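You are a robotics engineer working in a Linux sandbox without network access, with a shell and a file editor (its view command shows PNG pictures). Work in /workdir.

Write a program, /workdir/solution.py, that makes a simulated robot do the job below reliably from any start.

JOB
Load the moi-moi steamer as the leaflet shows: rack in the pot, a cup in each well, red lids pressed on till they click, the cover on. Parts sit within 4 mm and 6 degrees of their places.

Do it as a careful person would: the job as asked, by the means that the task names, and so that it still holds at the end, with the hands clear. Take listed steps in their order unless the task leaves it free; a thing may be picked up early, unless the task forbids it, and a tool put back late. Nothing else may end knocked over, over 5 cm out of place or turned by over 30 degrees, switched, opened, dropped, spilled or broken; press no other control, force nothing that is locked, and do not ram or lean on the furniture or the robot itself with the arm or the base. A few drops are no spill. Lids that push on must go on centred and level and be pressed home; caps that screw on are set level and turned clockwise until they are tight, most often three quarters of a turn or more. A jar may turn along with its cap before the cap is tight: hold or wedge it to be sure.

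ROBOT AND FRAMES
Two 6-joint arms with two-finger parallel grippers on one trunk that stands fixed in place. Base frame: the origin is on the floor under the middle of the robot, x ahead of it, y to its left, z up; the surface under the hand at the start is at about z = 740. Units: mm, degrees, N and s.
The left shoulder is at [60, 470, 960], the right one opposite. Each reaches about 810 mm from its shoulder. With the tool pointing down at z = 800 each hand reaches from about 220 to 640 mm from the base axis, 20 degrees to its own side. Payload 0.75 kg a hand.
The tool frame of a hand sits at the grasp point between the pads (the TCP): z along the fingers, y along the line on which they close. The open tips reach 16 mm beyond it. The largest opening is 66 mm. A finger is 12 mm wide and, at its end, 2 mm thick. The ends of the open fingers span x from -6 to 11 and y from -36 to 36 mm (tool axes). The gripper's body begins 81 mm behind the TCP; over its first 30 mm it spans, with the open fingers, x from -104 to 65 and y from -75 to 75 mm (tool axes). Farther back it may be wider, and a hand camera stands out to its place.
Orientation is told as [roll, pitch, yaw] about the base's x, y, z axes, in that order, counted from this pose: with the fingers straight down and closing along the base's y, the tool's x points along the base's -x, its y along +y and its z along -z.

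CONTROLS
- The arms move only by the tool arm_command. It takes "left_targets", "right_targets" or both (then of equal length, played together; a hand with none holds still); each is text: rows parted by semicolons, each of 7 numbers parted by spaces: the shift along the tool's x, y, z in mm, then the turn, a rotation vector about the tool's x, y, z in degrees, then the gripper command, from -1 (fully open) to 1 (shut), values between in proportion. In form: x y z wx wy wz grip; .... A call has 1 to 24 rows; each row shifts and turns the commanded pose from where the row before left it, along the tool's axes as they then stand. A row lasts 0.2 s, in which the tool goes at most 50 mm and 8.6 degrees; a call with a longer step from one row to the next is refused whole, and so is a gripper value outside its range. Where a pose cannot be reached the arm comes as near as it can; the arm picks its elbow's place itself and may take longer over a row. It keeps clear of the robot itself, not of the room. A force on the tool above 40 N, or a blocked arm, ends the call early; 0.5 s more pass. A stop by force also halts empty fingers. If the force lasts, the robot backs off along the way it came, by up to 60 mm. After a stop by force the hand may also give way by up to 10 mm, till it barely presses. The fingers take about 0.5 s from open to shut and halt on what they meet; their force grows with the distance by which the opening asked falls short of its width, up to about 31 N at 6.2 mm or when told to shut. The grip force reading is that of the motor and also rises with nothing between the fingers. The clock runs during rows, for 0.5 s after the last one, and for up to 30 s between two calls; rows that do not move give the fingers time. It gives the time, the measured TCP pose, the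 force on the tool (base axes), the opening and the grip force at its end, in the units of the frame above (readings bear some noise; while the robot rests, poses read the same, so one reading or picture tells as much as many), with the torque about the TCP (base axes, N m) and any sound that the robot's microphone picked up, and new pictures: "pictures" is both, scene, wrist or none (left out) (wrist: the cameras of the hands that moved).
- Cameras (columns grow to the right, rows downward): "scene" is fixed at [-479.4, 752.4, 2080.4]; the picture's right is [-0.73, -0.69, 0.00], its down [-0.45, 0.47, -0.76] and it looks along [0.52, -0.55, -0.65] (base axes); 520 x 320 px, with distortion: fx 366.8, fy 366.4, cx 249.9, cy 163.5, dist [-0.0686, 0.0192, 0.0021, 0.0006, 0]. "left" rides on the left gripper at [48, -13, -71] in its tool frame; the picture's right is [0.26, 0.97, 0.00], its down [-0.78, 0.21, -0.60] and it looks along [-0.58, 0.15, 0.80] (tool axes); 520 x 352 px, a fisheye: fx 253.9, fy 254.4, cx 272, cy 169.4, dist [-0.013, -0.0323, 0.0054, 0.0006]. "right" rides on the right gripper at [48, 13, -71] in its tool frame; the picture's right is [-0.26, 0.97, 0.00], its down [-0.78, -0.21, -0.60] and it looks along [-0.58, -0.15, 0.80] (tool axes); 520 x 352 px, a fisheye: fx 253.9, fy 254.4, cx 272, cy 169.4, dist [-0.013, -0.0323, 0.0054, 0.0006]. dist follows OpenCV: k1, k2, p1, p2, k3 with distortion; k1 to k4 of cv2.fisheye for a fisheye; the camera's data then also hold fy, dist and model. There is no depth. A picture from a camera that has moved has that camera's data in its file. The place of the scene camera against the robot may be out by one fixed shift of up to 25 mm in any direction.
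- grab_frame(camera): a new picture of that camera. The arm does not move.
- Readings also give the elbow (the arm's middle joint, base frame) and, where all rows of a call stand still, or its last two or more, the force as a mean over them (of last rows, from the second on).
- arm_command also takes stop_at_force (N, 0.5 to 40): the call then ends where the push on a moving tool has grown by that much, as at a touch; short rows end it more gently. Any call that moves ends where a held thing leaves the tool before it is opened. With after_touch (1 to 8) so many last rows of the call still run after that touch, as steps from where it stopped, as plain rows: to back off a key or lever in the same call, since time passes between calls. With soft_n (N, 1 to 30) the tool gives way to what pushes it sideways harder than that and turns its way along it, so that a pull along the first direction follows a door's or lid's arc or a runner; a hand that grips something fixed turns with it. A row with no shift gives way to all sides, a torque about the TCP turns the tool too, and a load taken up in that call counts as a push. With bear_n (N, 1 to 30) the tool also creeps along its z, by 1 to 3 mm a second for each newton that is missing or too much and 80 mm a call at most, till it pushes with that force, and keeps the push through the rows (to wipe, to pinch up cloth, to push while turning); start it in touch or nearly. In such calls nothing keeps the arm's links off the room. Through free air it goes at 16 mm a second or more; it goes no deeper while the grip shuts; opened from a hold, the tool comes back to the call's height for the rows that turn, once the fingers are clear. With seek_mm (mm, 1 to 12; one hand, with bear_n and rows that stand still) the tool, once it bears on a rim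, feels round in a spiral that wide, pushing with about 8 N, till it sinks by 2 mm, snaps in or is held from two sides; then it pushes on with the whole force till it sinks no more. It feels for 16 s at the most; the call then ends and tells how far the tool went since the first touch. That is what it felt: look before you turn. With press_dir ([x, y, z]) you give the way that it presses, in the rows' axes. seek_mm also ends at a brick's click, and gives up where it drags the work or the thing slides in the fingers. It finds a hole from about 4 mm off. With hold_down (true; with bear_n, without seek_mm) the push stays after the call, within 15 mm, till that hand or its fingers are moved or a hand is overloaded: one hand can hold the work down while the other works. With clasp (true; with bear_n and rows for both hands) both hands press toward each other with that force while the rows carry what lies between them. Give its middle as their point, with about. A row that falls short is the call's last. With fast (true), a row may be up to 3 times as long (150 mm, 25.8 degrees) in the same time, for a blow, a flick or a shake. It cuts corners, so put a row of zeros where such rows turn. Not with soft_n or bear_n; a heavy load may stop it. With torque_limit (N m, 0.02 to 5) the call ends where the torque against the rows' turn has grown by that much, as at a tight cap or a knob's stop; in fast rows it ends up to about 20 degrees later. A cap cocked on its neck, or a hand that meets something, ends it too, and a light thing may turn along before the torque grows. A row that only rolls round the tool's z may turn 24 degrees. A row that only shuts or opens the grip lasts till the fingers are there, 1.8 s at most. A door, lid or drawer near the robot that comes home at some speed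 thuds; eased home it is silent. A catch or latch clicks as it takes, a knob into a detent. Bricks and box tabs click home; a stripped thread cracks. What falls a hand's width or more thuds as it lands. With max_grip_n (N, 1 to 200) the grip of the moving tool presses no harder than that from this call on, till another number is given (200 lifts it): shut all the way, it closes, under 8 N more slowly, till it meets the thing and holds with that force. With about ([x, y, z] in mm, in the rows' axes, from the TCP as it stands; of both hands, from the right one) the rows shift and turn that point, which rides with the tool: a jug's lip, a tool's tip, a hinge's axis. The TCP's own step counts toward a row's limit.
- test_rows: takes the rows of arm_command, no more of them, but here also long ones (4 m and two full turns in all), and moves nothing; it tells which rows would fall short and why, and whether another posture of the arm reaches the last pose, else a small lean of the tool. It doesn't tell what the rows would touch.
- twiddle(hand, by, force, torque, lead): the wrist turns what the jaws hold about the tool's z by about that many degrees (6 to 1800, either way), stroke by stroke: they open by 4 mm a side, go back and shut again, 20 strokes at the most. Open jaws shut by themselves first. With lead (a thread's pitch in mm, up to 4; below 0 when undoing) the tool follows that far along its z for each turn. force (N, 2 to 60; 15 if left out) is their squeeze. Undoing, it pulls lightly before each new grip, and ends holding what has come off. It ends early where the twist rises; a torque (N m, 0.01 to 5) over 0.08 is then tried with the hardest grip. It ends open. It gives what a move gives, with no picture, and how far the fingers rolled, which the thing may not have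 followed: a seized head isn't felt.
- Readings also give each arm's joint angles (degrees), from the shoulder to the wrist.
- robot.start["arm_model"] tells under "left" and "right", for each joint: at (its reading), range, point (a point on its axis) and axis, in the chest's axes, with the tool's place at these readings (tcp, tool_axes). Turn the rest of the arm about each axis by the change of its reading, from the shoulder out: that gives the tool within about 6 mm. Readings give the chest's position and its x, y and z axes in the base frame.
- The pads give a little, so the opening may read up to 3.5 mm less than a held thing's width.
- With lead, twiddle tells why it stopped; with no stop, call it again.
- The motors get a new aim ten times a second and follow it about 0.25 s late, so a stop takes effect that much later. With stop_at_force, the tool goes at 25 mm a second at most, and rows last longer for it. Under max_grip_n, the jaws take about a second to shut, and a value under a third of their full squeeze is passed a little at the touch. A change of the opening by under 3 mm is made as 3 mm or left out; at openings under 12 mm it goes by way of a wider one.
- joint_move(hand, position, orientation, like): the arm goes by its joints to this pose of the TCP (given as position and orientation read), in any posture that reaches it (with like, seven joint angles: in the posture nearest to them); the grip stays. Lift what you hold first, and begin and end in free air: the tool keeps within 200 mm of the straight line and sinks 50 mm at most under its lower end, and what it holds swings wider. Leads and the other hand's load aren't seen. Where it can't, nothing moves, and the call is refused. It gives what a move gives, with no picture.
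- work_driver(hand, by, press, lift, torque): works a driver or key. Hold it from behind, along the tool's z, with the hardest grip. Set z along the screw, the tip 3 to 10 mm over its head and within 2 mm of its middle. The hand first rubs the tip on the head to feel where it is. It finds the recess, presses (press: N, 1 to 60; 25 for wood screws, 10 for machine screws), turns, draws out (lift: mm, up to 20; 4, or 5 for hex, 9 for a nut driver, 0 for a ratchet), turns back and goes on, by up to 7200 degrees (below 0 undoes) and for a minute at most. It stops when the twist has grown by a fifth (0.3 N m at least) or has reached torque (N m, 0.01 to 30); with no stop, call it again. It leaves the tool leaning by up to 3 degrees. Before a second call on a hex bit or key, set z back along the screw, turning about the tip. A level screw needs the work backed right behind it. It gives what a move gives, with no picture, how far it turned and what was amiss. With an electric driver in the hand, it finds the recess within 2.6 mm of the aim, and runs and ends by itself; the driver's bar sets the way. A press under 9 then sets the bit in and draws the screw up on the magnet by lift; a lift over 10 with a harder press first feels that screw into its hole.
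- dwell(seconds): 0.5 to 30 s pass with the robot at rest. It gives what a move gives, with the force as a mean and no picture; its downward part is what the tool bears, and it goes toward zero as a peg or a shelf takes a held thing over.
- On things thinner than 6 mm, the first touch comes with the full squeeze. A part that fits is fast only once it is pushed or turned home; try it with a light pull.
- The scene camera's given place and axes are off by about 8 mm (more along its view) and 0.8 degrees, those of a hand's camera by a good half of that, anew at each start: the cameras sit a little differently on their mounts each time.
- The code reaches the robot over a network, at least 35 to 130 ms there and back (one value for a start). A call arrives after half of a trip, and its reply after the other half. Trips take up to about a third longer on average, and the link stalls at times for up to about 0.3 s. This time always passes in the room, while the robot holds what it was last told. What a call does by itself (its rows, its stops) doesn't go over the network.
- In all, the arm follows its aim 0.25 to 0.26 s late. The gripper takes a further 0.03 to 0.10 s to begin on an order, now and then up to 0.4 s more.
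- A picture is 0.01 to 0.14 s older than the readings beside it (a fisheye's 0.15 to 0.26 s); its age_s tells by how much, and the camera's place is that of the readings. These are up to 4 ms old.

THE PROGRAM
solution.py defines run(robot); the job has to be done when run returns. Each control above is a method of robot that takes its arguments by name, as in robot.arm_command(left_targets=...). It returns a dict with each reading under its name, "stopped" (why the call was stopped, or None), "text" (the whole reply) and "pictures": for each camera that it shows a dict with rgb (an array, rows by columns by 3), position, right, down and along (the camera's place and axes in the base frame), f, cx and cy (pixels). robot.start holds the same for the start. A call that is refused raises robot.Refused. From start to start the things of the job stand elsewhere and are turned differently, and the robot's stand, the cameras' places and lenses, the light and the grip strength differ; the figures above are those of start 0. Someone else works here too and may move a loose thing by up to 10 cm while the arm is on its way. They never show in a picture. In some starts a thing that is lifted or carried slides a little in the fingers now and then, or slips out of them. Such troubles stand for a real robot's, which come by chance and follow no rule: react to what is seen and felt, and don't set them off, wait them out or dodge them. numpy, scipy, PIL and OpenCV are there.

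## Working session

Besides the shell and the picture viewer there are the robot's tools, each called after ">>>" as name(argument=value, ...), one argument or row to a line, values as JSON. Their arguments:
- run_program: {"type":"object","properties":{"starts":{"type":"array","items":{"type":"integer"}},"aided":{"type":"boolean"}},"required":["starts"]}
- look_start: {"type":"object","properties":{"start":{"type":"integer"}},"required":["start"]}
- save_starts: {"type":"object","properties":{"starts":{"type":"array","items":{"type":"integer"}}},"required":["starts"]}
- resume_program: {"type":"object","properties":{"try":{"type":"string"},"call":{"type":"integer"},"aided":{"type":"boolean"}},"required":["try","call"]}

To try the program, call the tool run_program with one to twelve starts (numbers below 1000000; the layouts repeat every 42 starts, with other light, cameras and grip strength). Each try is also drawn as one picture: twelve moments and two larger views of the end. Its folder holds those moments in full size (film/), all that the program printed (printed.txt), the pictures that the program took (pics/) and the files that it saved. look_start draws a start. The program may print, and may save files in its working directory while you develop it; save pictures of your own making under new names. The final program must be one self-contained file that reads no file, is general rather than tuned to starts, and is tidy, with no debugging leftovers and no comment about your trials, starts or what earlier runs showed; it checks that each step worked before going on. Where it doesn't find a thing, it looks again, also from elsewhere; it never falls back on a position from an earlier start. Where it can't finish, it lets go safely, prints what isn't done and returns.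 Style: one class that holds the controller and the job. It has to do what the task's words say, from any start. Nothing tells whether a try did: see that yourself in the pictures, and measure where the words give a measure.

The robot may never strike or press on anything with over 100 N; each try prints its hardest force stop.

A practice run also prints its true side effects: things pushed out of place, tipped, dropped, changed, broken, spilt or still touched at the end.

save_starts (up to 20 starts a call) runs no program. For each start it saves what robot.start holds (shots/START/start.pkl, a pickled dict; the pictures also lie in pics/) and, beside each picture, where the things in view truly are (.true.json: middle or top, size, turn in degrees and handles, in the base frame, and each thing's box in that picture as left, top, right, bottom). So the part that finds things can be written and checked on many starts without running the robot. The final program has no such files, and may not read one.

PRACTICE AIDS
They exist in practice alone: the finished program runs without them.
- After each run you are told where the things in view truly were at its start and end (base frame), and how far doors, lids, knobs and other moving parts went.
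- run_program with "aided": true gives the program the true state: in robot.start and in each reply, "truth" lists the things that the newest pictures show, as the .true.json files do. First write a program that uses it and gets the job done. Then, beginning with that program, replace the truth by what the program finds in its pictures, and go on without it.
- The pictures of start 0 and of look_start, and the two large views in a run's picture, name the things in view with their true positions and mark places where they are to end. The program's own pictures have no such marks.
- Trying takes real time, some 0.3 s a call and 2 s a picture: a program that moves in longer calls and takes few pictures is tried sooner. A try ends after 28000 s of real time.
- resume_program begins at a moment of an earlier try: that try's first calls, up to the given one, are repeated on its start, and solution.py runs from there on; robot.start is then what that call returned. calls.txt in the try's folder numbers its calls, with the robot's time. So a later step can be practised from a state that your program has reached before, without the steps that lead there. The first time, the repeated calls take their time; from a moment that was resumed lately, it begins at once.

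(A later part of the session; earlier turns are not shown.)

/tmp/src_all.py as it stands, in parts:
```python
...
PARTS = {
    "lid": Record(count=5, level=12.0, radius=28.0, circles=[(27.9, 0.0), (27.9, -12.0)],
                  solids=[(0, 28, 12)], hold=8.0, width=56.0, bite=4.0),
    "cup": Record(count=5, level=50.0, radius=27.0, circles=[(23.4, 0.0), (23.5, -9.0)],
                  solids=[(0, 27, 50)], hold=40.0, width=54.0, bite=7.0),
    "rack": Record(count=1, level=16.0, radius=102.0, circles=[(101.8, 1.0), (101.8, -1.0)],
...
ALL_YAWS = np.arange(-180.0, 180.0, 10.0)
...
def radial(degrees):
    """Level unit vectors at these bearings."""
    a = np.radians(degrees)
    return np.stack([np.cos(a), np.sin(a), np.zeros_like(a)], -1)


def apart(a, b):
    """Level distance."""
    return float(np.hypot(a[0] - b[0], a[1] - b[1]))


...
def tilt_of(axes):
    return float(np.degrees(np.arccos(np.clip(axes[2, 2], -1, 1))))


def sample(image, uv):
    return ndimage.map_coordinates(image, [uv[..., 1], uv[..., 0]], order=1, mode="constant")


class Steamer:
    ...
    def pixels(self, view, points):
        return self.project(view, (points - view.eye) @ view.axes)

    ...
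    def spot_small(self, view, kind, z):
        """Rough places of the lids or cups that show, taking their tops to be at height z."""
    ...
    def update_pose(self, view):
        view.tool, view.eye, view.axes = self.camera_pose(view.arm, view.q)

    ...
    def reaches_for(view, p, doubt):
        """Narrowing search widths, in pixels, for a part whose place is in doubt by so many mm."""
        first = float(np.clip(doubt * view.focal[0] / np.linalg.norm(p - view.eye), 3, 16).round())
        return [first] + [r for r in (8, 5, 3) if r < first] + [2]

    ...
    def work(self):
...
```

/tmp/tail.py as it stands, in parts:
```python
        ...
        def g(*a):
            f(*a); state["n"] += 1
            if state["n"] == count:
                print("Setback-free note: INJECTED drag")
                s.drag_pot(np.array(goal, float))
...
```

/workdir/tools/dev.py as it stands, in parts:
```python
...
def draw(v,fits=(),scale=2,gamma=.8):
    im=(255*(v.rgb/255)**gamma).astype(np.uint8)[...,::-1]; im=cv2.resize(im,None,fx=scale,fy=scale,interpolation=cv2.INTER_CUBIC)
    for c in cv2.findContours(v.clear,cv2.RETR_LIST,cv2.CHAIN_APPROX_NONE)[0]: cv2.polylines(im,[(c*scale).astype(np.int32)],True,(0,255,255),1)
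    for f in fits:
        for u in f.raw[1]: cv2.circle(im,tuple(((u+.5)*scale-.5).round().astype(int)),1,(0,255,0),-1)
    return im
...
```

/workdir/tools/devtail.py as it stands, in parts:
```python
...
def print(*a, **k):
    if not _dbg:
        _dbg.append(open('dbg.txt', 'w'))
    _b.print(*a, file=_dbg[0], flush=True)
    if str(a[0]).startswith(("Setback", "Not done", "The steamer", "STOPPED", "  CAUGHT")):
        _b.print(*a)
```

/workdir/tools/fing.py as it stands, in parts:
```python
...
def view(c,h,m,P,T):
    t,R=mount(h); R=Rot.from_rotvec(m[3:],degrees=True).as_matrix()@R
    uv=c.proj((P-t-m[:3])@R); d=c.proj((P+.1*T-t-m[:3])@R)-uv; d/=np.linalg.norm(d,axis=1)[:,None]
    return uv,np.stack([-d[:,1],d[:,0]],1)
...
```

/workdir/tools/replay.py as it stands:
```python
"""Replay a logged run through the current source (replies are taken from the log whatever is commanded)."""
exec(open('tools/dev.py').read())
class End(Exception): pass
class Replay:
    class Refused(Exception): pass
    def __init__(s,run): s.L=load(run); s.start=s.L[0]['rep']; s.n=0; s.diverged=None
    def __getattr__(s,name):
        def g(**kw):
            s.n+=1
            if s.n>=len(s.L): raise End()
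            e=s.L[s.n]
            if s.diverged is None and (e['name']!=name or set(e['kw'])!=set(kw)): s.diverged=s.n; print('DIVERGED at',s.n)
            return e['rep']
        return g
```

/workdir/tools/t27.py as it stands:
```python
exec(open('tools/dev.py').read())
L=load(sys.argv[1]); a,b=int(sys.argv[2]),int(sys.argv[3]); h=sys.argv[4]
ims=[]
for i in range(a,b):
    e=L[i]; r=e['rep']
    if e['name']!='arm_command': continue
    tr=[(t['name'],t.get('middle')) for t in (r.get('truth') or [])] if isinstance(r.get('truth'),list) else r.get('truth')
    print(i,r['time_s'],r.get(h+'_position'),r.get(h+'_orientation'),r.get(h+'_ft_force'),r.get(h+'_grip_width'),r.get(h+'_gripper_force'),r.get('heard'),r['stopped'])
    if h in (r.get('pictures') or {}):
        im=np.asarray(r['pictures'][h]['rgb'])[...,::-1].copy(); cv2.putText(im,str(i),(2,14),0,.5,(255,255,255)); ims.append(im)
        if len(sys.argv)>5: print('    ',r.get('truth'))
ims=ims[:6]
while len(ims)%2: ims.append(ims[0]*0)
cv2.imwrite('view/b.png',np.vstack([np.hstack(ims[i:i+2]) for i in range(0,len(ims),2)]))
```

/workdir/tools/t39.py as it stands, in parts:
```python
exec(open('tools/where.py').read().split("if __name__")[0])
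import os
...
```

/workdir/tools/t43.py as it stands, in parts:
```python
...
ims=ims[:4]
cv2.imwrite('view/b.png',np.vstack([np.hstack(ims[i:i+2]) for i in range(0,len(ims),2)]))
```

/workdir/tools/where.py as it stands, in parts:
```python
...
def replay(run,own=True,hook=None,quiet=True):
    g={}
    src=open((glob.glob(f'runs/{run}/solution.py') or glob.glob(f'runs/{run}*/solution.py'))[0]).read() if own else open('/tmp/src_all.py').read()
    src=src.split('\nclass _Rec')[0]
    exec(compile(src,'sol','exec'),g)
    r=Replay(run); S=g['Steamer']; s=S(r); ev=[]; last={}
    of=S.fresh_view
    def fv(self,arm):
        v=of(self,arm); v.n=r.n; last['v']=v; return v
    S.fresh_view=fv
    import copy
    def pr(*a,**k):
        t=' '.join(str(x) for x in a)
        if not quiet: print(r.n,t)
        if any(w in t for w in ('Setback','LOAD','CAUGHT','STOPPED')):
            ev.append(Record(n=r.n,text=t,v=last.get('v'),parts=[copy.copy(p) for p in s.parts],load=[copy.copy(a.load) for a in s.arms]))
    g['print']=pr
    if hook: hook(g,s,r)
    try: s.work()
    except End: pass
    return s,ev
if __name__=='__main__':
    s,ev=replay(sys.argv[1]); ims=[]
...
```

```bash
cd /workdir && grep -n "^survey\|^Setback\|^aside\|^fetch\|^drag" runs/032_start39/dbg.txt | cut -c1-230 | head -24; cat > tools/t44.py <<'EOF'
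exec(open('tools/where.py').read().split("if __name__")[0])
run,P,kind,nth=sys.argv[1],np.array(eval(sys.argv[2]),float),sys.argv[3],int(sys.argv[4])
def hook(g,s,r):
    S=g['Steamer']; ot=S.take_stock; cnt=[0]
    def ts(self,views):
        ot(self,views); cnt[0]+=1
        if cnt[0]<nth: return
        ims=[]
        for v in views:
            self.update_pose(v); uv=self.pixels(v,P)
            if ((P-v.eye)@v.axes)[2]<0 or not sample(v.clear,uv[None])[0]: continue
            o=''
            for k in ('lid','cup'):
                for p in self.spot_small(v,k,740+PARTS[k].level):
                    if apart(p,P)>60: continue
                    fit=self.fit(v,k,p,np.eye(3),[12,12,3,.6,.6,1],self.reaches_for(v,p,9.))
                    if fit:
                        u=self.pixels(v,fit.p+42*radial(ALL_YAWS)); sh=sample(v.clear,u)>0
                        o+=f' | {k} {fit.p.round()} sh {fit.share:.2f} ag {fit.agree:.2f} tilt {tilt_of(fit.R):.1f} tab {(sample(v.colour["table"].view(np.uint8),u)*sh).sum()/sh.sum():.2f}'
                    else: o+=f' | {k} nofit'
            print(v.n,v.arm.hand,v.eye.round(),o)
            im=cv2.copyMakeBorder(draw(v,scale=1,gamma=.8),40,40,40,40,0); x,y=uv.astype(int); im=cv2.resize(im[y:y+80,x:x+80],None,fx=2,fy=2); cv2.putText(im,str(v.n),(2,14),0,.5,(255,255,255)); ims.append(im)
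        ims=ims[:12]
        while len(ims)%6: ims.append(ims[0]*0)
        cv2.imwrite('view/b.png',np.vstack([np.hstack(ims[i:i+6]) for i in range(0,len(ims),6)]))
        raise End()
    S.take_stock=ts
replay(run,hook=hook)
EOF
python3 tools/t44.py 032_start39 "(255,218,790)" cup 3
```

```text
1:Setback-free note: scenario ('wall', 'cup', (250, 200), (196, 230))
2:survey cover(583,-241) rack(584,310) pot(564,46) lid(407,281) cup(675,540) cup(497,497) cup(345,-41) cup(257,388) cup(257,216) lid(282,-150) lid(266,-250) lid(719,-425) lid(389,-457)
14:Setback: the load met something
31:survey rack(584,310) cover(583,-240) pot(564,47) lid(408,282) cup(675,540) cup(497,497) cup(257,389) cup(345,-41) lid(282,-150) lid(719,-424) lid(389,-456) lid(266,-250)
32:survey cover(583,-240) rack(584,310) pot(564,47) lid(407,281) cup(674,540) cup(496,496) cup(257,388) cup(346,-41) lid(283,-149) lid(719,-424) lid(389,-456) lid(266,-250)
33:aside cup [345.74 -40.5  790.04] [ 384. -204.  790.] right 15 60.0 40.0
43:Setback: a part slipped from the fingers
44:survey cover(583,-240) rack(584,310) pot(564,46) cup(674,539) cup(496,496) cup(337,-36) cup(257,388) lid(407,281) lid(266,-250) lid(283,-150) lid(719,-424) lid(390,-456)
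45:survey rack(584,310) cover(583,-240) pot(564,47) cup(674,540) cup(496,496) cup(337,-36) cup(257,388) lid(407,281) lid(266,-250) lid(283,-150) lid(719,-424) lid(390,-456)
46:aside cup [336.6  -36.37 790.08] [ 384. -204.  790.] right 15 10.0 40.0
69:aside lid [ 282.63 -149.49  751.9 ] [ 364. -316.  752.] right 15 50.0 10.0
91:drag left [563.99  46.57 840.13] [325.   0. 740.] [249.02 -14.81 805.13] 14.999999999999972 10.0
105:fetch rack [584.35 309.73 755.85] [319.99  -1.17 760.74] left 15 -20.0 -60.0
134:fetch cup [ 386.45 -202.81  790.04] [296.12 -60.31 809.38] right 15 40.0 258.81811244986994
164:fetch cup [257.25 388.49 789.92] [369.55 -44.05 809.29] left 15 10.0 318.81811244986994
187:fetch cup [497.24 496.48 790.27] [376.47  30.77 809.25] left 15 0.0 390.81811244986994
211:fetch cup [675.4  539.83 790.5 ] [307.32  60.18 809.07] left 15 0.0 458.81811244986994
236:Setback: a cup was not found
237:survey cover(584,-240) pot(321,-1) lid(408,281) lid(720,-424) lid(389,-456) lid(364,-317) lid(266,-250)
243:survey cover(583,-240) pot(321,-1) lid(408,281) lid(720,-424) lid(389,-456) lid(364,-316) lid(266,-250)
249:Setback: a cup was not found
250:survey cover(583,-240) pot(321,-2) lid(408,282) lid(364,-316) lid(720,-424) lid(389,-456) lid(266,-250)
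256:survey cover(583,-240) pot(320,-1) lid(408,282) lid(364,-316) lid(720,-424) lid(389,-456) lid(266,-250)
262:Setback: a cup was not found
DIVERGED at 18Traceback (most recent call last):
  File "/workdir/tools/t44.py", line 28, in <module>
    replay(run,hook=hook)
    ~~~~~~^^^^^^^^^^^^^^^
  File "<string>", line 23, in replay
  File "sol", line 1523, in work
  File "sol", line 1389, in bring_pot
  File "sol", line 1339, in set_aside
  File "sol", line 1225, in pick
  File "sol", line 1208, in grasp
  File "sol", line 1196, in aim_at
  File "sol", line 1101, in look
  File "<string>", line 13, in fv
  File "sol", line 807, in fresh_view
KeyError: 'right'
```

View /workdir/view/b.png

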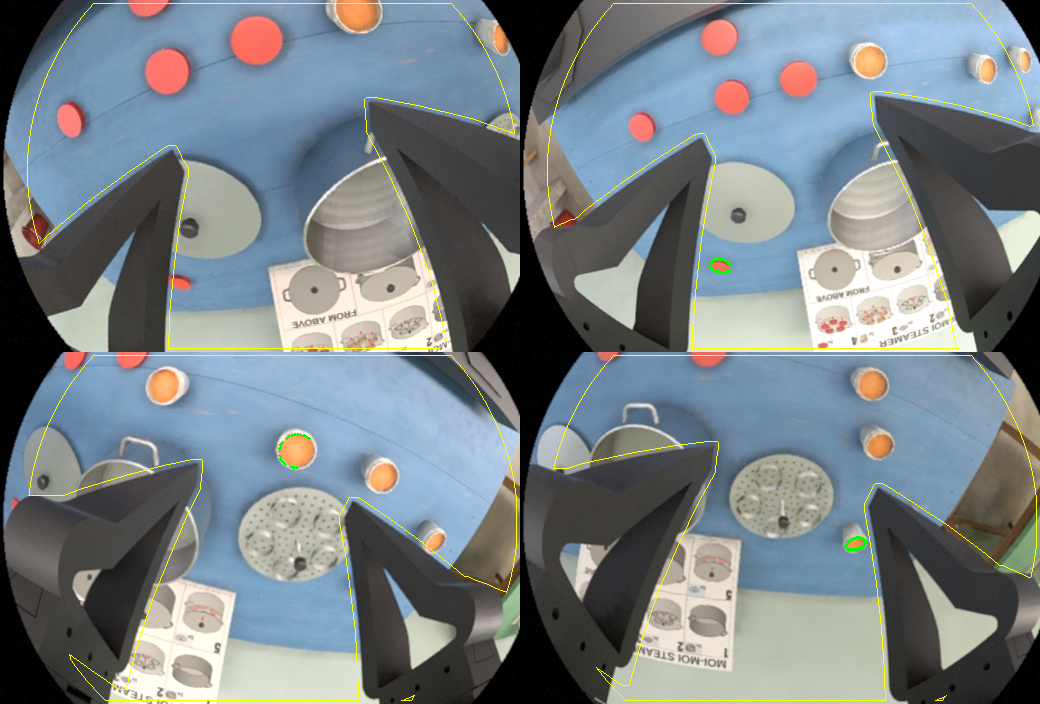

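```bash
cd /workdir && python3 - <<'EOF'
s=open('tools/where.py').read()
s=s.replace("""    try: s.work()
""","""    g['Steamer']=lambda robot: s
    try: g['run'](r) if own else s.work()
""")
open('tools/where.py','w').write(s)
EOF
python3 tools/t44.py 032_start39 "(257,216,790)" cup 3; sed -n 3,30p runs/032_start39/dbg.txt | grep -v miss | cut -c1-150
```

```text
57 left [ 448.  419. 1075.]  | cup [292. 226. 790.] sh 0.11 ag 0.70 tilt 0.0 tab 0.78
59 left [ 493.  133. 1054.]  | cup [295. 210. 790.] sh 0.23 ag 0.88 tilt 0.1 tab 0.92
60 left [ 289.   79. 1132.] 
70 left [ 249.  416. 1140.] 
75 left [ 448.  187. 1058.]  | cup [290. 218. 790.] sh 0.09 ag 0.67 tilt 0.0 tab 0.83
76 left [ 274.  175. 1131.] 
81 right [ 462. -505. 1075.] 
  aim [0.35 0.21 0.4 ] 0.65 0.2 1
  aim [0.17 0.19 0.07] 1.0 0.7 1
  grip [ 8.83 -0.07  0.87] 52.1 32.5
  load [-0.41 -0.25  0.03] [ 0.32 -0.66  0.  ] 1.0 1.0 52.1
  LOAD not fitted 51.8
STOPPED out of reach ["left hand out of reach, approached as far as the arm can: row 3 (row 3: the arm would meet the robot's body; short by 6.0 mm an
Setback: the load met something
  LOAD not fitted 51.5
  LOAD not fitted 51.5
  seen [0. 0. 0.] []
    again
   down [-1.43  1.4  -5.34] [0.2 0.8 2.9]
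```

View /workdir/view/b.png

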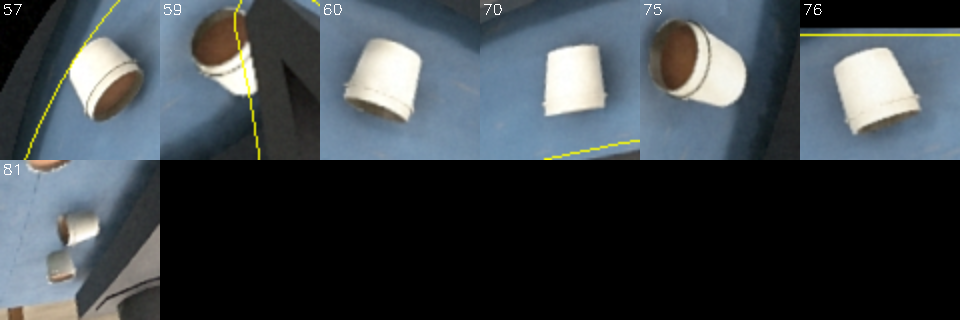

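```bash
cd /workdir && grep -c "LOAD not" runs/025_*/dbg.txt runs/027_*/dbg.txt runs/032_*/dbg.txt | grep -v ":0"; python3 tools/t27.py 032_start39 24 46 left | cut -c1-150 | head -14
```

```text
runs/027_start16/dbg.txt:2
runs/032_start37/dbg.txt:37
runs/032_start39/dbg.txt:3
24 71.6 [264.8, 226.3, 795.2] [-6.0, -34.1, -175.0] [-3.5, 3.6, 3.2] 66.0 0.1 None None
25 73.1 [264.8, 225.8, 789.8] [-6.0, -34.1, -175.0] [-3.4, 2.6, 1.4] 66.0 0.0 None None
26 74.5 [265.0, 225.3, 789.6] [-5.9, -34.0, -175.0] [0.5, 1.0, 2.2] 52.1 32.5 None None
27 76.3 [264.6, 225.3, 820.4] [-5.8, -33.9, -175.2] [0.0, 0.5, -4.7] 52.1 33.0 None None
28 78.0 [266.9, 223.3, 928.5] [-6.4, -33.4, -174.1] [0.1, 0.4, -5.3] 52.1 32.7 None None
29 79.2 [209.3, 238.7, 928.8] [-6.2, -33.8, -175.0] [5.2, -4.2, -2.3] 52.1 33.1 None None
30 81.0 [225.8, 241.7, 856.9] [-4.6, -32.0, -174.9] [18.4, 0.0, 9.6] 51.8 31.1 None None
31 82.3 [227.9, 241.7, 834.2] [-4.2, -31.5, -174.5] [30.4, -3.1, 4.2] 51.8 31.8 None None
32 83.8 [195.8, 236.4, 924.2] [-6.8, -35.9, -176.6] [-0.5, -0.9, -4.3] 51.8 31.3 None None
33 85.0 [233.0, 219.5, 919.5] [-9.4, -39.8, -176.9] [-5.0, 5.0, -1.4] 51.8 31.6 None None
34 86.8 [226.9, 223.0, 849.1] [-8.3, -39.7, -177.5] [2.1, -1.9, 4.6] 51.5 30.4 None None
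35 88.9 [263.8, 225.9, 821.1] [-6.3, -34.7, -176.0] [-4.8, 3.7, 1.3] 51.5 30.9 None None
36 90.4 [266.2, 226.2, 814.1] [-6.4, -34.7, -175.8] [-4.4, 3.0, 1.2] 51.5 30.6 None None
37 91.8 [267.2, 225.2, 807.1] [-6.1, -34.5, -176.1] [-2.8, 2.5, 2.0] 51.5 30.4 None None
```

View /workdir/view/b.png

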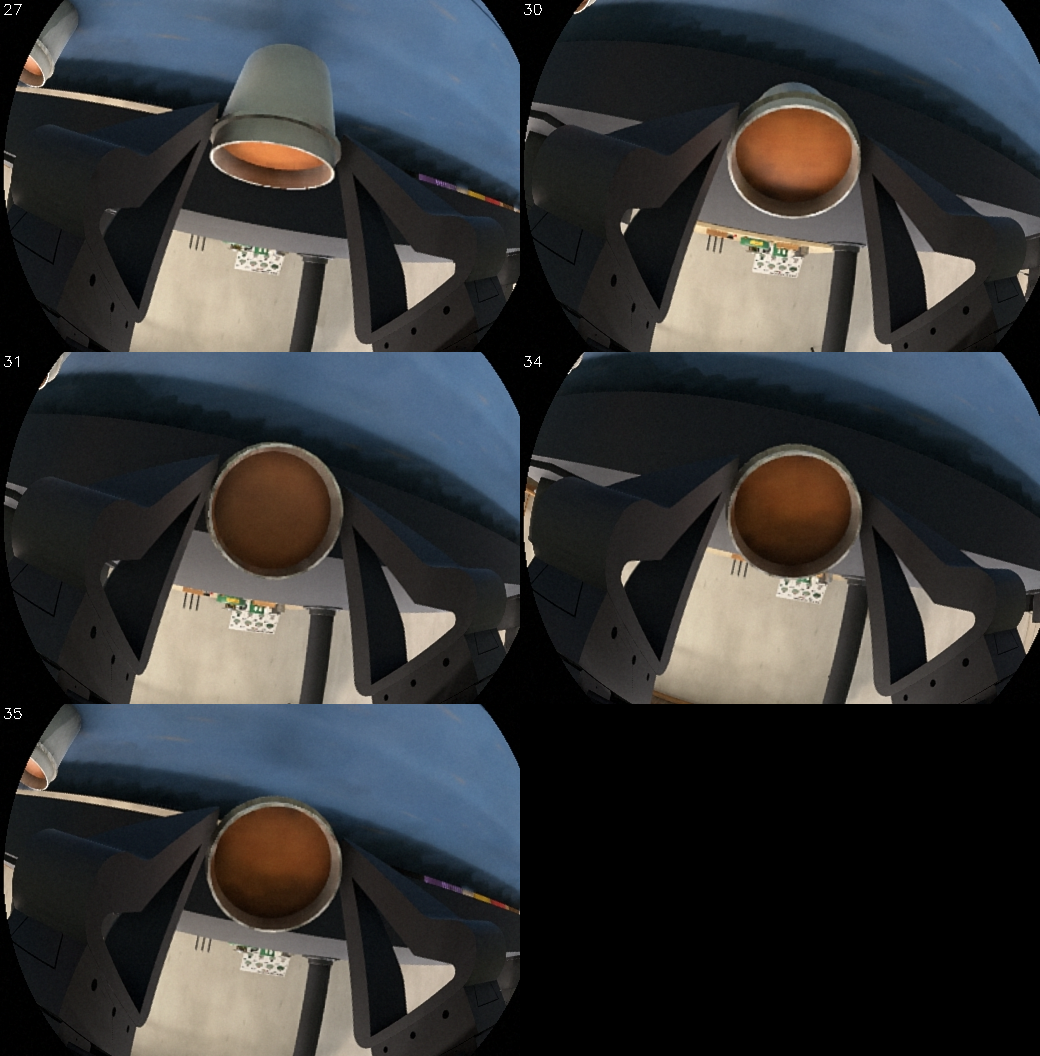

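```bash
cd /workdir && grep -n "LOAD not" -B3 runs/027_start16/dbg.txt | cut -c1-130; awk '/INJECTED/{c++} c>=1' runs/032_start37/dbg.txt | grep -v miss | cut -c1-170 | head -48; python3 tools/where.py 032_start37 | head -8
```

```text
221-      miss [-0.68 -0.45  6.43] [0.2 0.2 2.5]
222-      miss [-0.3  -0.43  0.62] [0.2 0.7 2.8]
223-  grip [-0.3  -0.43  0.62] 52.9 32.6
224:  LOAD not fitted 52.9
225:  LOAD not fitted 52.9
Setback: INJECTED drop
survey cover(595,-155) pot(331,10) cup(742,539) lid(393,271) lid(627,-380) lid(282,-193) lid(402,-191) lid(342,-286)
  seat cup [ 1.01 -0.65  0.85] 0.2 0.97 True
  seat cup [ 1.25 -0.76  0.3 ] 0.3 1.0 True
  seat cup [ 0.06 -0.29  0.34] 0.5 1.0 True
pot [330.9    9.66 840.02] 6.5 [('rack', None), ('cup', 0), ('cup', 1), ('cup', 2)] (array([ 1.38, -0.28, -0.  ]), np.float64(-1.117007633559524))
survey cover(595,-155) pot(331,10) cup(742,539) lid(393,271) lid(627,-380) lid(282,-194) lid(402,-191) lid(342,-286)
  seat cup [ 1.16 -0.78  1.04] 0.2 0.98 True
  seat cup [ 1.18 -0.39  0.32] 0.3 1.0 True
  seat cup [-0.49 -0.06  0.45] 0.1 1.0 True
pot [331.     9.68 840.02] 6.5 [('rack', None), ('cup', 0), ('cup', 1), ('cup', 2)] (array([ 1.43, -0.3 , -0.  ]), np.float64(-1.1871572973135471))
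aside cup [741.76 539.42 790.09] [588. 516. 790.] left 28 10.0 10.0
  aim [-0.06  0.   -0.9 ] 0.97 0.2 1
  aim [-0.21  0.16  0.48] 0.98 0.2 1
  grip [-0.63  0.33 -1.98] 53.0 32.8
  load [0.8  0.84 0.55] [-0.11  0.54 -0.01] 0.67 0.97 53.0
  load [-0.3  -0.28  0.08] [0.03 0.09 0.  ] 0.78 1.0 53.0
  load [ 0.14  0.06 -0.11] [ 0.04  0.03 -0.  ] 0.85 1.0 53.0
  seen [0. 0. 0.] []
   down [ 1.42 -2.26 -0.27] [-1.  -0.3 12. ]
  noted [0.98 0.79 0.53] 0.94 0.3
fetch cup [590.55 514.57 790.02] [326.5   73.1  809.72] left 15 10.0 455.31284270268645
  aim [-0.37 -0.04  0.36] 0.87 0.3 1
  aim [-0.28 -0.07  0.21] 0.92 0.2 1
  grip [-0.81  0.05  0.92] 53.2 32.8
  load [0.72 0.26 1.89] [-0.42 -0.2   0.01] 0.63 0.97 53.2
  load [-0.14  0.16 -0.32] [-0.07  0.22  0.  ] 0.9 1.0 53.2
  load [ 0.06 -0.44  0.13] [2.73 0.55 0.04] 0.87 1.0 53.2
  seen [-0.07  0.05 -0.23] ['pot', 'rack', 'cup']
  CAUGHT
  LOAD not fitted 51.4
  LOAD not fitted 51.4
  seen [-0.21 -0.03 -0.1 ] ['rack', 'cup']
  CAUGHT
  LOAD not fitted 51.4
  LOAD not fitted 51.4
  seen [ 0.11 -0.14 -0.05] ['rack', 'cup']
  CAUGHT
  load [ 1.16 -0.28  3.91] [ 0.37 10.04  0.1 ] 0.84 1.0 51.4
  load [-0.04 -0.33  0.43] [-0.37 -0.08 -0.  ] 0.8 0.98 51.4
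  seen [-0.07 -0.24 -0.1 ] ['pot', 'rack', 'cup']
  CAUGHT
Setback: a cup does not go into its place
  load [-0.16 -0.05 -3.43] [ 0.03 -0.07 -0.  ] 0.36 0.79 51.4
  load [ 0.04 -0.06 -0.18] [-0.01  0.03  0.  ] 0.34 0.81 51.4
  seen [0. 0. 0.] []
   down [ 0.03 -0.15 -2.27] [-1.4 -0.4  6.6]
  noted [-0.16 -0.47  2.64] 0.88 0.1Traceback (most recent call last):
  File "/workdir/tools/where.py", line 30, in <module>
    print(e.n,e.text[:100],e.v.n)
                           ^^^^^
AttributeError: 'NoneType' object has no attribute 'n'
```

View /workdir/view/a.png

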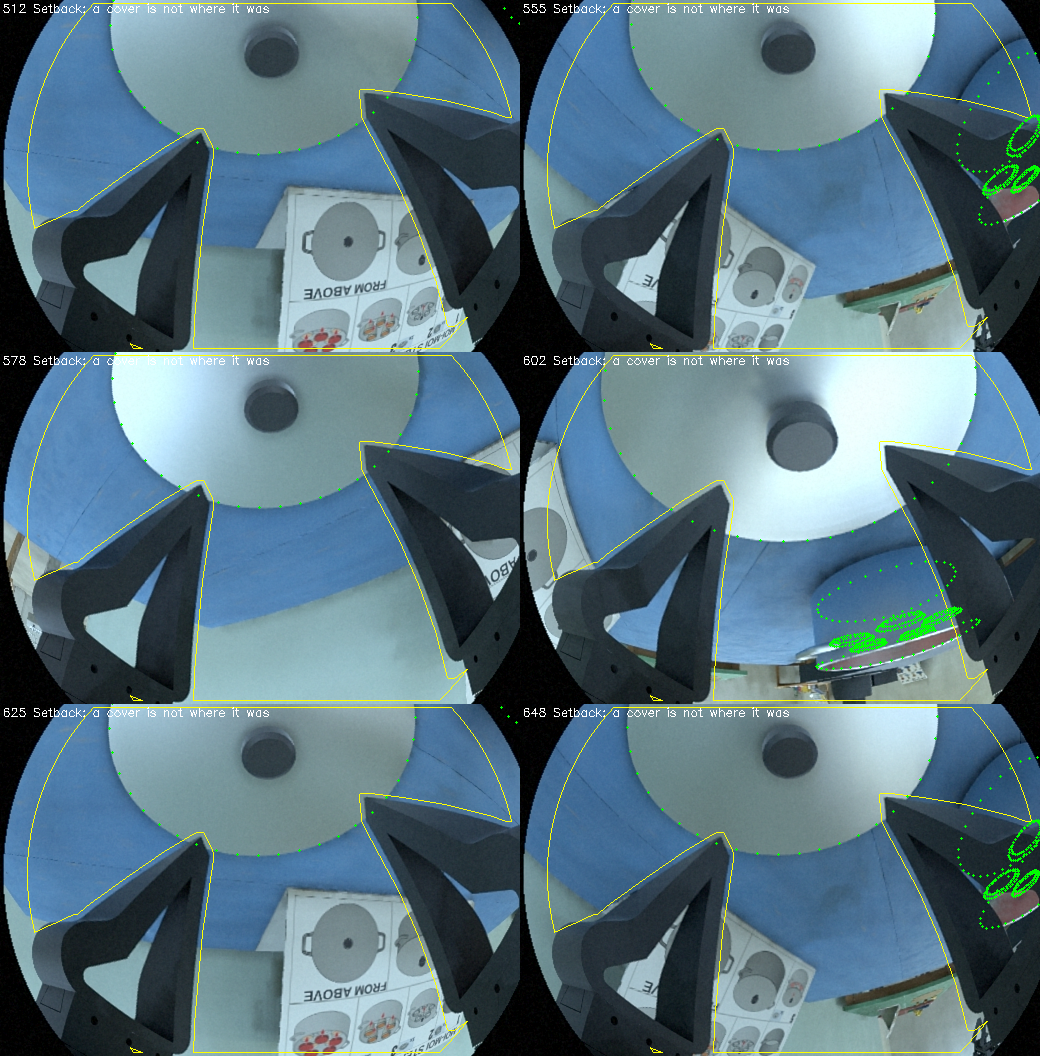

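```bash
cd /workdir && ls && wc -l src/* && cat tools/build.sh && cat tools/devtail.py && cat src/a_head.py src/b_kin.py
```

```text
__pycache__
cal26.pkl
mounts.pkl
pics
runs
shots
solution.py
src
start0
tools
view
  167 src/a_head.py
   81 src/b_kin.py
  282 src/c_vis.py
   73 src/d_cal.py
  199 src/e_move.py
   98 src/f_map.py
   26 src/g_turn.py
  100 src/h_plan.py
  164 src/i_look.py
  192 src/j_hand.py
  152 src/k_job.py
    4 src/z_run.py
 1538 total
#!/bin/bash
cd /workdir; cat src/[a-y]_*.py ${1:-src/z_run.py} tools/devtail.py > solution.py; python3 -m py_compile solution.py && wc -l solution.py


class _Rec:
    def __init__(s, robot):
        import pickle
        s._r = robot; s.start = robot.start; s.Refused = robot.Refused; s._f = open('log.pkl', 'wb'); s._p = pickle
        s._n = 0; s._dump('start', {}, robot.start)
    def _dump(s, name, kw, rep):
        s._p.dump(dict(name=name, kw=kw, rep=rep, n=s._n), s._f); s._f.flush()
    def __getattr__(s, name):
        f = getattr(s._r, name)
        def g(**kw):
            rep = f(**kw); s._n += 1; s._dump(name, kw, rep); return rep
        return g
_run = run
def run(robot):
    np.set_printoptions(suppress=True, linewidth=170, precision=2)
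    _run(_Rec(robot))


import builtins as _b
_dbg = []
def print(*a, **k):
    if not _dbg:
        _dbg.append(open('dbg.txt', 'w'))
    _b.print(*a, file=_dbg[0], flush=True)
    if str(a[0]).startswith(("Setback", "Not done", "The steamer", "STOPPED", "  CAUGHT")):
        _b.print(*a)
"""Load the moi-moi steamer: rack into the pot, a cup into each well, lids pressed on, cover on.

Units are mm, degrees and N. Every part is round, so the hand cameras find it by fitting its
outline. The same fits calibrate the arms, whose readings are a few degrees off. The pot is
first drawn to where both hands reach into it.
"""
from contextlib import suppress
from functools import partial
from itertools import product
from types import SimpleNamespace as Record

import cv2
import numpy as np
from scipy import ndimage
from scipy.spatial import cKDTree
from scipy.spatial.transform import Rotation

HANDS = ("left", "right")
SIDE = {"left": 1.0, "right": -1.0}
JOINTS = [0, 1, 3, 4, 5, 6]
UP = np.array([0.0, 0.0, 1.0])
TOOL_DOWN = np.diag([-1.0, 1.0, -1.0])
TABLE_Z = 740.0
TABLE_COLOUR = np.array([0.74, 1.0, 1.24])   # red, green and blue of its top, without a colour cast
STAND_X = 165.0   # the front of the robot's stand, which bounds the table
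WIDEST = 66.0
STRETCH = 597.0   # farthest that a wrist is taken from its shoulder
LIMIT_MARGIN = np.array([6.0, 1.0, 6.0, 8.0, 8.0, 7.0])

# A part's origin is the middle of its main circle, `level` above its foot. `circles` are (radius,
# height from the origin) and make up the outline that the camera sees. `solids` are (inner radius,
# outer radius, top) and fill the room that it takes. It is held `hold` above its foot, where it is
# `width` wide, `bite` up the fingers.
PARTS = {
    "lid": Record(count=5, level=12.0, radius=28.0, circles=[(27.9, 0.0), (27.9, -12.0)],
                  solids=[(0, 28, 12)], hold=8.0, width=56.0, bite=4.0),
    "cup": Record(count=5, level=50.0, radius=27.0, circles=[(23.4, 0.0), (23.5, -9.0)],
                  solids=[(0, 27, 50)], hold=40.0, width=54.0, bite=7.0),
    "rack": Record(count=1, level=16.0, radius=102.0, circles=[(101.8, 1.0), (101.8, -1.0)],
                   solids=[(0, 102, 29), (0, 10, 84)], hold=76.0, width=18.6, bite=7.0),
    "cover": Record(count=1, level=10.0, radius=115.0, circles=[(114.8, 0.0), (114.8, -2.0)],
                    solids=[(0, 115, 14), (0, 80, 27), (0, 15, 41)], hold=34.0, width=30.0, bite=6.0),
    "pot": Record(count=1, level=100.0, radius=112.0, circles=[(112.0, 0.0)], solids=[(106, 112, 100)]),
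}
WELL_ORBIT, WELL_RADIUS, WELL_DEPTH = 64.0, 24.2, 13.0
HOLE_RINGS = [(20.0, 8), (32.0, 12), (46.0, 18), (60.0, 24), (74.0, 30), (88.0, 36)]
HOLES = np.array([[r * np.cos(2 * np.pi * k / n), r * np.sin(2 * np.pi * k / n), 0.0]
                  for r, n in HOLE_RINGS for k in range(n)])

STATION = np.array([325.0, 0.0, TABLE_Z])   # both hands reach all wells of a pot that stands here
# Where the rack and the cover sit against the pot, a cup against the rack and a lid against its cup.
SEAT = {"rack": -79.2 * UP, "cover": 2.0 * UP, "cup": 49.3 * UP, "lid": 4.0 * UP}
# Bearing of a well from the pot's handles, as the leaflet shows it. This well is the most awkward
# to reach, so it is filled first.
FIRST_WELL = 234.0
LEANS = (0, 8, 15, 22, 28, 33, 38, 43)
ALL_YAWS = np.arange(-180.0, 180.0, 10.0)

# Poses (x, y, z, yaw, lean) from which the left hand surveys the table; the right one mirrors them.
SURVEY = [(270, 380, 1060, 0, -8), (450, 400, 1040, 0, -5), (590, 430, 1000, 0, 10), (450, 420, 1000, -80, 0),
          (430, 130, 1030, -20, -8), (420, 200, 980, 100, 0), (290, 130, 1050, -20, -10)]
SURVEY_SHIFTS = [(0, 0, 0, 0, 0), (35, -35, 0, 20, 0), (20, 35, 0, -20, 0)]

CELL = 4.0
GRID = np.mgrid[0:1000:CELL, -900:900:CELL, 0:1].reshape(3, 250, 450).transpose(1, 2, 0)

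# Corners of the blocks that a finger fills, from its inner face, in the tool's axes.
FINGER_BLOCKS = [
    np.array([[8, 0, 16], [8, 1.5, 16], [-2, 0, 16], [23, 5, -60], [23, 36, -60], [-30, 8, -60]], float),
    np.array([[19, 24, -36], [24, 39, -48], [24, 41, -62], [24, 5, -62], [0, 41, -62], [-35, 20, -80]], float),
]
# Points on the underside of the gripper's body and of its camera.
HAND_HULL = np.vstack([np.mgrid[-104:66:13, -75:76:15, -81:-80].reshape(3, -1).T,
                       np.mgrid[30:73:7, -35:36:10, -60:-59].reshape(3, -1).T])

# Spread of each arm's unknowns: joint offsets, sag under gravity, camera shift, camera turn.
ARM_SPREAD = np.array([1.2, 0.8, 1.0, 3.0, 3.0, 3.0] + [0.001, 0.7, 0.7, 1.0, 1.0, 0.001]
                      + [0.5] * 3 + [0.2] * 3)

# How far friction leaves each joint behind its command, and by how much it lags either way.
FRICTION = np.array([0.3, 0.7, 0.42, 0.1, 0.15, 0.25])
STEADY_LAG = np.array([0.0, -0.45, 0.2, 0.2, -0.25, 0.0])
COMPLIANCE = np.array([0.6, 0.24, 0.24, 1.0, 1.0, 0.0])   # degrees per N m
EASED = np.array([0.25, 0.7, 0.93, 1.0])


class Setback(Exception):
    """A step did not work out."""


class Part(Record):
    """A record that is told apart from others by identity."""

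    __eq__, __hash__ = object.__eq__, object.__hash__


def turn(axis, degrees):
    """Rotation about the x (0), y (1) or z (2) axis."""
    c, s = np.cos(np.radians(degrees)), np.sin(np.radians(degrees))
    i, j = (axis + 1) % 3, (axis + 2) % 3
    m = np.eye(3)
    m[i, i], m[i, j], m[j, i], m[j, j] = c, -s, s, c
    return m


def spin(vector):
    """Rotation matrix of a rotation vector in degrees."""
    return cv2.Rodrigues(np.radians(np.asarray(vector, float)))[0]


def angle_of(matrix):
    """Rotation vector, in degrees, of a rotation matrix."""
    return Rotation.from_matrix(matrix).as_rotvec(degrees=True)


def aim(yaw, lean):
    """Tool axes with the fingers leaning by `lean` toward the bearing `yaw`, where the camera looks."""
    return turn(2, yaw) @ turn(1, -lean) @ TOOL_DOWN


def wrap(degrees, period=360.0):
    return (degrees + period / 2) % period - period / 2


def bearing(vector):
    return np.degrees(np.arctan2(vector[1], vector[0]))


def radial(degrees):
    """Level unit vectors at these bearings."""
    a = np.radians(degrees)
    return np.stack([np.cos(a), np.sin(a), np.zeros_like(a)], -1)


def apart(a, b):
    """Level distance."""
    return float(np.hypot(a[0] - b[0], a[1] - b[1]))


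def off_line(points, a, b):
    """Level distance of points from the line between a and b."""
    way, rest = (b - a)[:2], (points - a)[..., :2]
    along = np.clip(rest @ way / (way @ way + 1e-9), 0, 1)
    return np.linalg.norm(rest - along[..., None] * way, axis=-1)


def tilt_of(axes):
    return float(np.degrees(np.arccos(np.clip(axes[2, 2], -1, 1))))


def sample(image, uv):
    return ndimage.map_coordinates(image, [uv[..., 1], uv[..., 0]], order=1, mode="constant")


class Steamer:
    """Controller and job."""

    def __init__(self, robot):
        self.robot, self.reply = robot, robot.start
        self.arms = [self.make_arm(hand) for hand in HANDS]
        for arm in self.arms:
            arm.command = self.read_joints(arm)
        self.parts, self.shots, self.tries = [], [], []
        self.sweeps, self.clicks, self.closed = 0, 0, set()
        self.rack_turn, self.rack_slack = None, 2.5
        self.table = np.zeros(GRID.shape[:2], bool)

    # ------------------------------------------------------------------ kinematics

    def make_arm(self, hand):
        model = self.reply["arm_model"][hand]
        points = np.array(model["point"], float)
        upper, fore = points[3] - points[1], points[5] - points[3]
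        return Part(
            hand=hand, side=SIDE[hand], shoulder=points[1] + self.reply["chest position"],
            upper=np.linalg.norm(upper), fore=np.linalg.norm(fore),
            tool=np.linalg.norm(model["tcp"] - points[5]),
            crook=model["at"][3] - np.degrees(np.arccos(
                upper @ fore / np.linalg.norm(upper) / np.linalg.norm(fore))),
            limits=np.array(model["range"], float)[JOINTS],
            gains=self.white_balance(self.reply["pictures"][hand]),
            mount=np.zeros(6), mounted=False, errors=np.zeros(len(ARM_SPREAD)),
            sense=np.zeros(6), opening=WIDEST, load=None, parked=False)

    @staticmethod
    def chain(arm, q):
        """Tool pose at joint angles q, with each joint's axis and a point on it."""
        base = turn(2, -arm.side * q[0])
        elbow = arm.shoulder + arm.upper * (base @ turn(1, q[1] + arm.crook))[:, 2]
        fore = base @ turn(1, q[1] + q[2])
        wrist = elbow + arm.fore * fore[:, 2]
        rolled = fore @ turn(2, -arm.side * q[3])
        axes = rolled @ turn(1, q[4]) @ turn(2, -arm.side * q[5])
        return Record(
            p=wrist + arm.tool * axes[:, 2], R=axes,
            points=np.array([arm.shoulder, arm.shoulder, elbow, wrist, wrist, wrist]),
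            axes=np.array([-arm.side * UP, base[:, 1], base[:, 1], -arm.side * fore[:, 2],
                           rolled[:, 1], -arm.side * axes[:, 2]]))

    @staticmethod
    def jacobian(links, point):
        """Shift of a point on the tool (mm) and turn of the tool (degrees) per joint degree."""
        return np.vstack([np.radians(np.cross(links.axes, point - links.points)).T, links.axes.T])

    @staticmethod
    def inverse(arm, p, R):
        """Joint angles for a tool pose; the arm is stretched toward one that is too far."""
        w = p - arm.tool * R[:, 2] - arm.shoulder
        c = np.clip((w @ w - arm.upper ** 2 - arm.fore ** 2) / (2 * arm.upper * arm.fore), -1, 1)
        bend = np.arccos(c)
        rise = np.degrees(np.arctan2(np.hypot(w[0], w[1]), w[2])
                          - np.arctan2(arm.fore * np.sin(bend), arm.upper + arm.fore * c))
        m = (turn(2, bearing(w)) @ turn(1, rise + np.degrees(bend))).T @ R
        return np.array([-arm.side * bearing(w), rise - arm.crook, np.degrees(bend) + arm.crook,
                         -arm.side * bearing(m[:, 2]), tilt_of(m),
                         -arm.side * bearing([-m[2, 0], m[2, 1]])])

    def read_joints(self, arm):
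        """Joint readings, made finer with the reading of the tool's pose."""
        q = np.array(self.reply[arm.hand + "_joint angles"], float)[JOINTS]
        R = Rotation.from_euler("xyz", self.reply[arm.hand + "_orientation"],
                                degrees=True).as_matrix() @ TOOL_DOWN
        links = self.chain(arm, q)
        gap = np.r_[self.reply[arm.hand + "_position"] - links.p, angle_of(R @ links.R.T)]
        weights = np.array([0.4, 0.4, 0.4, 1.0, 1.0, 1.0])
        J = self.jacobian(links, links.p) * weights[:, None]
        return q + np.linalg.solve(J.T @ J + np.eye(6), J.T @ (gap * weights))

    def gravity(self, arm, q):
        """Gravity's torque on each joint, as a share of its largest."""
        links = self.chain(arm, q)
        levers = np.cross(links.points[3] + 90 * links.R[:, 2] - links.points, -UP)
        return (levers * links.axes).sum(1) / [600, 600, 300, 90, 90, 90]

    def true_joints(self, arm, q):
        return q + arm.errors[:6] + arm.errors[6:12] * self.gravity(arm, q)

    def camera_pose(self, arm, q):
        """Calibrated tool pose, camera place and camera axes at the joint readings q."""
        links = self.chain(arm, self.true_joints(arm, q))
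        place, axes = self.camera_mount(arm, arm.mount + arm.errors[12:])
        return links, links.p + links.R @ place, links.R @ axes

    @staticmethod
    def camera_mount(arm, error):
        axes = turn(2, -90 - 14.84 * arm.side) @ turn(0, 36.62) @ turn(2, 180)
        return np.array([48.0, -12.8 * arm.side, -70.5]) + error[:3], spin(error[3:]) @ axes
```

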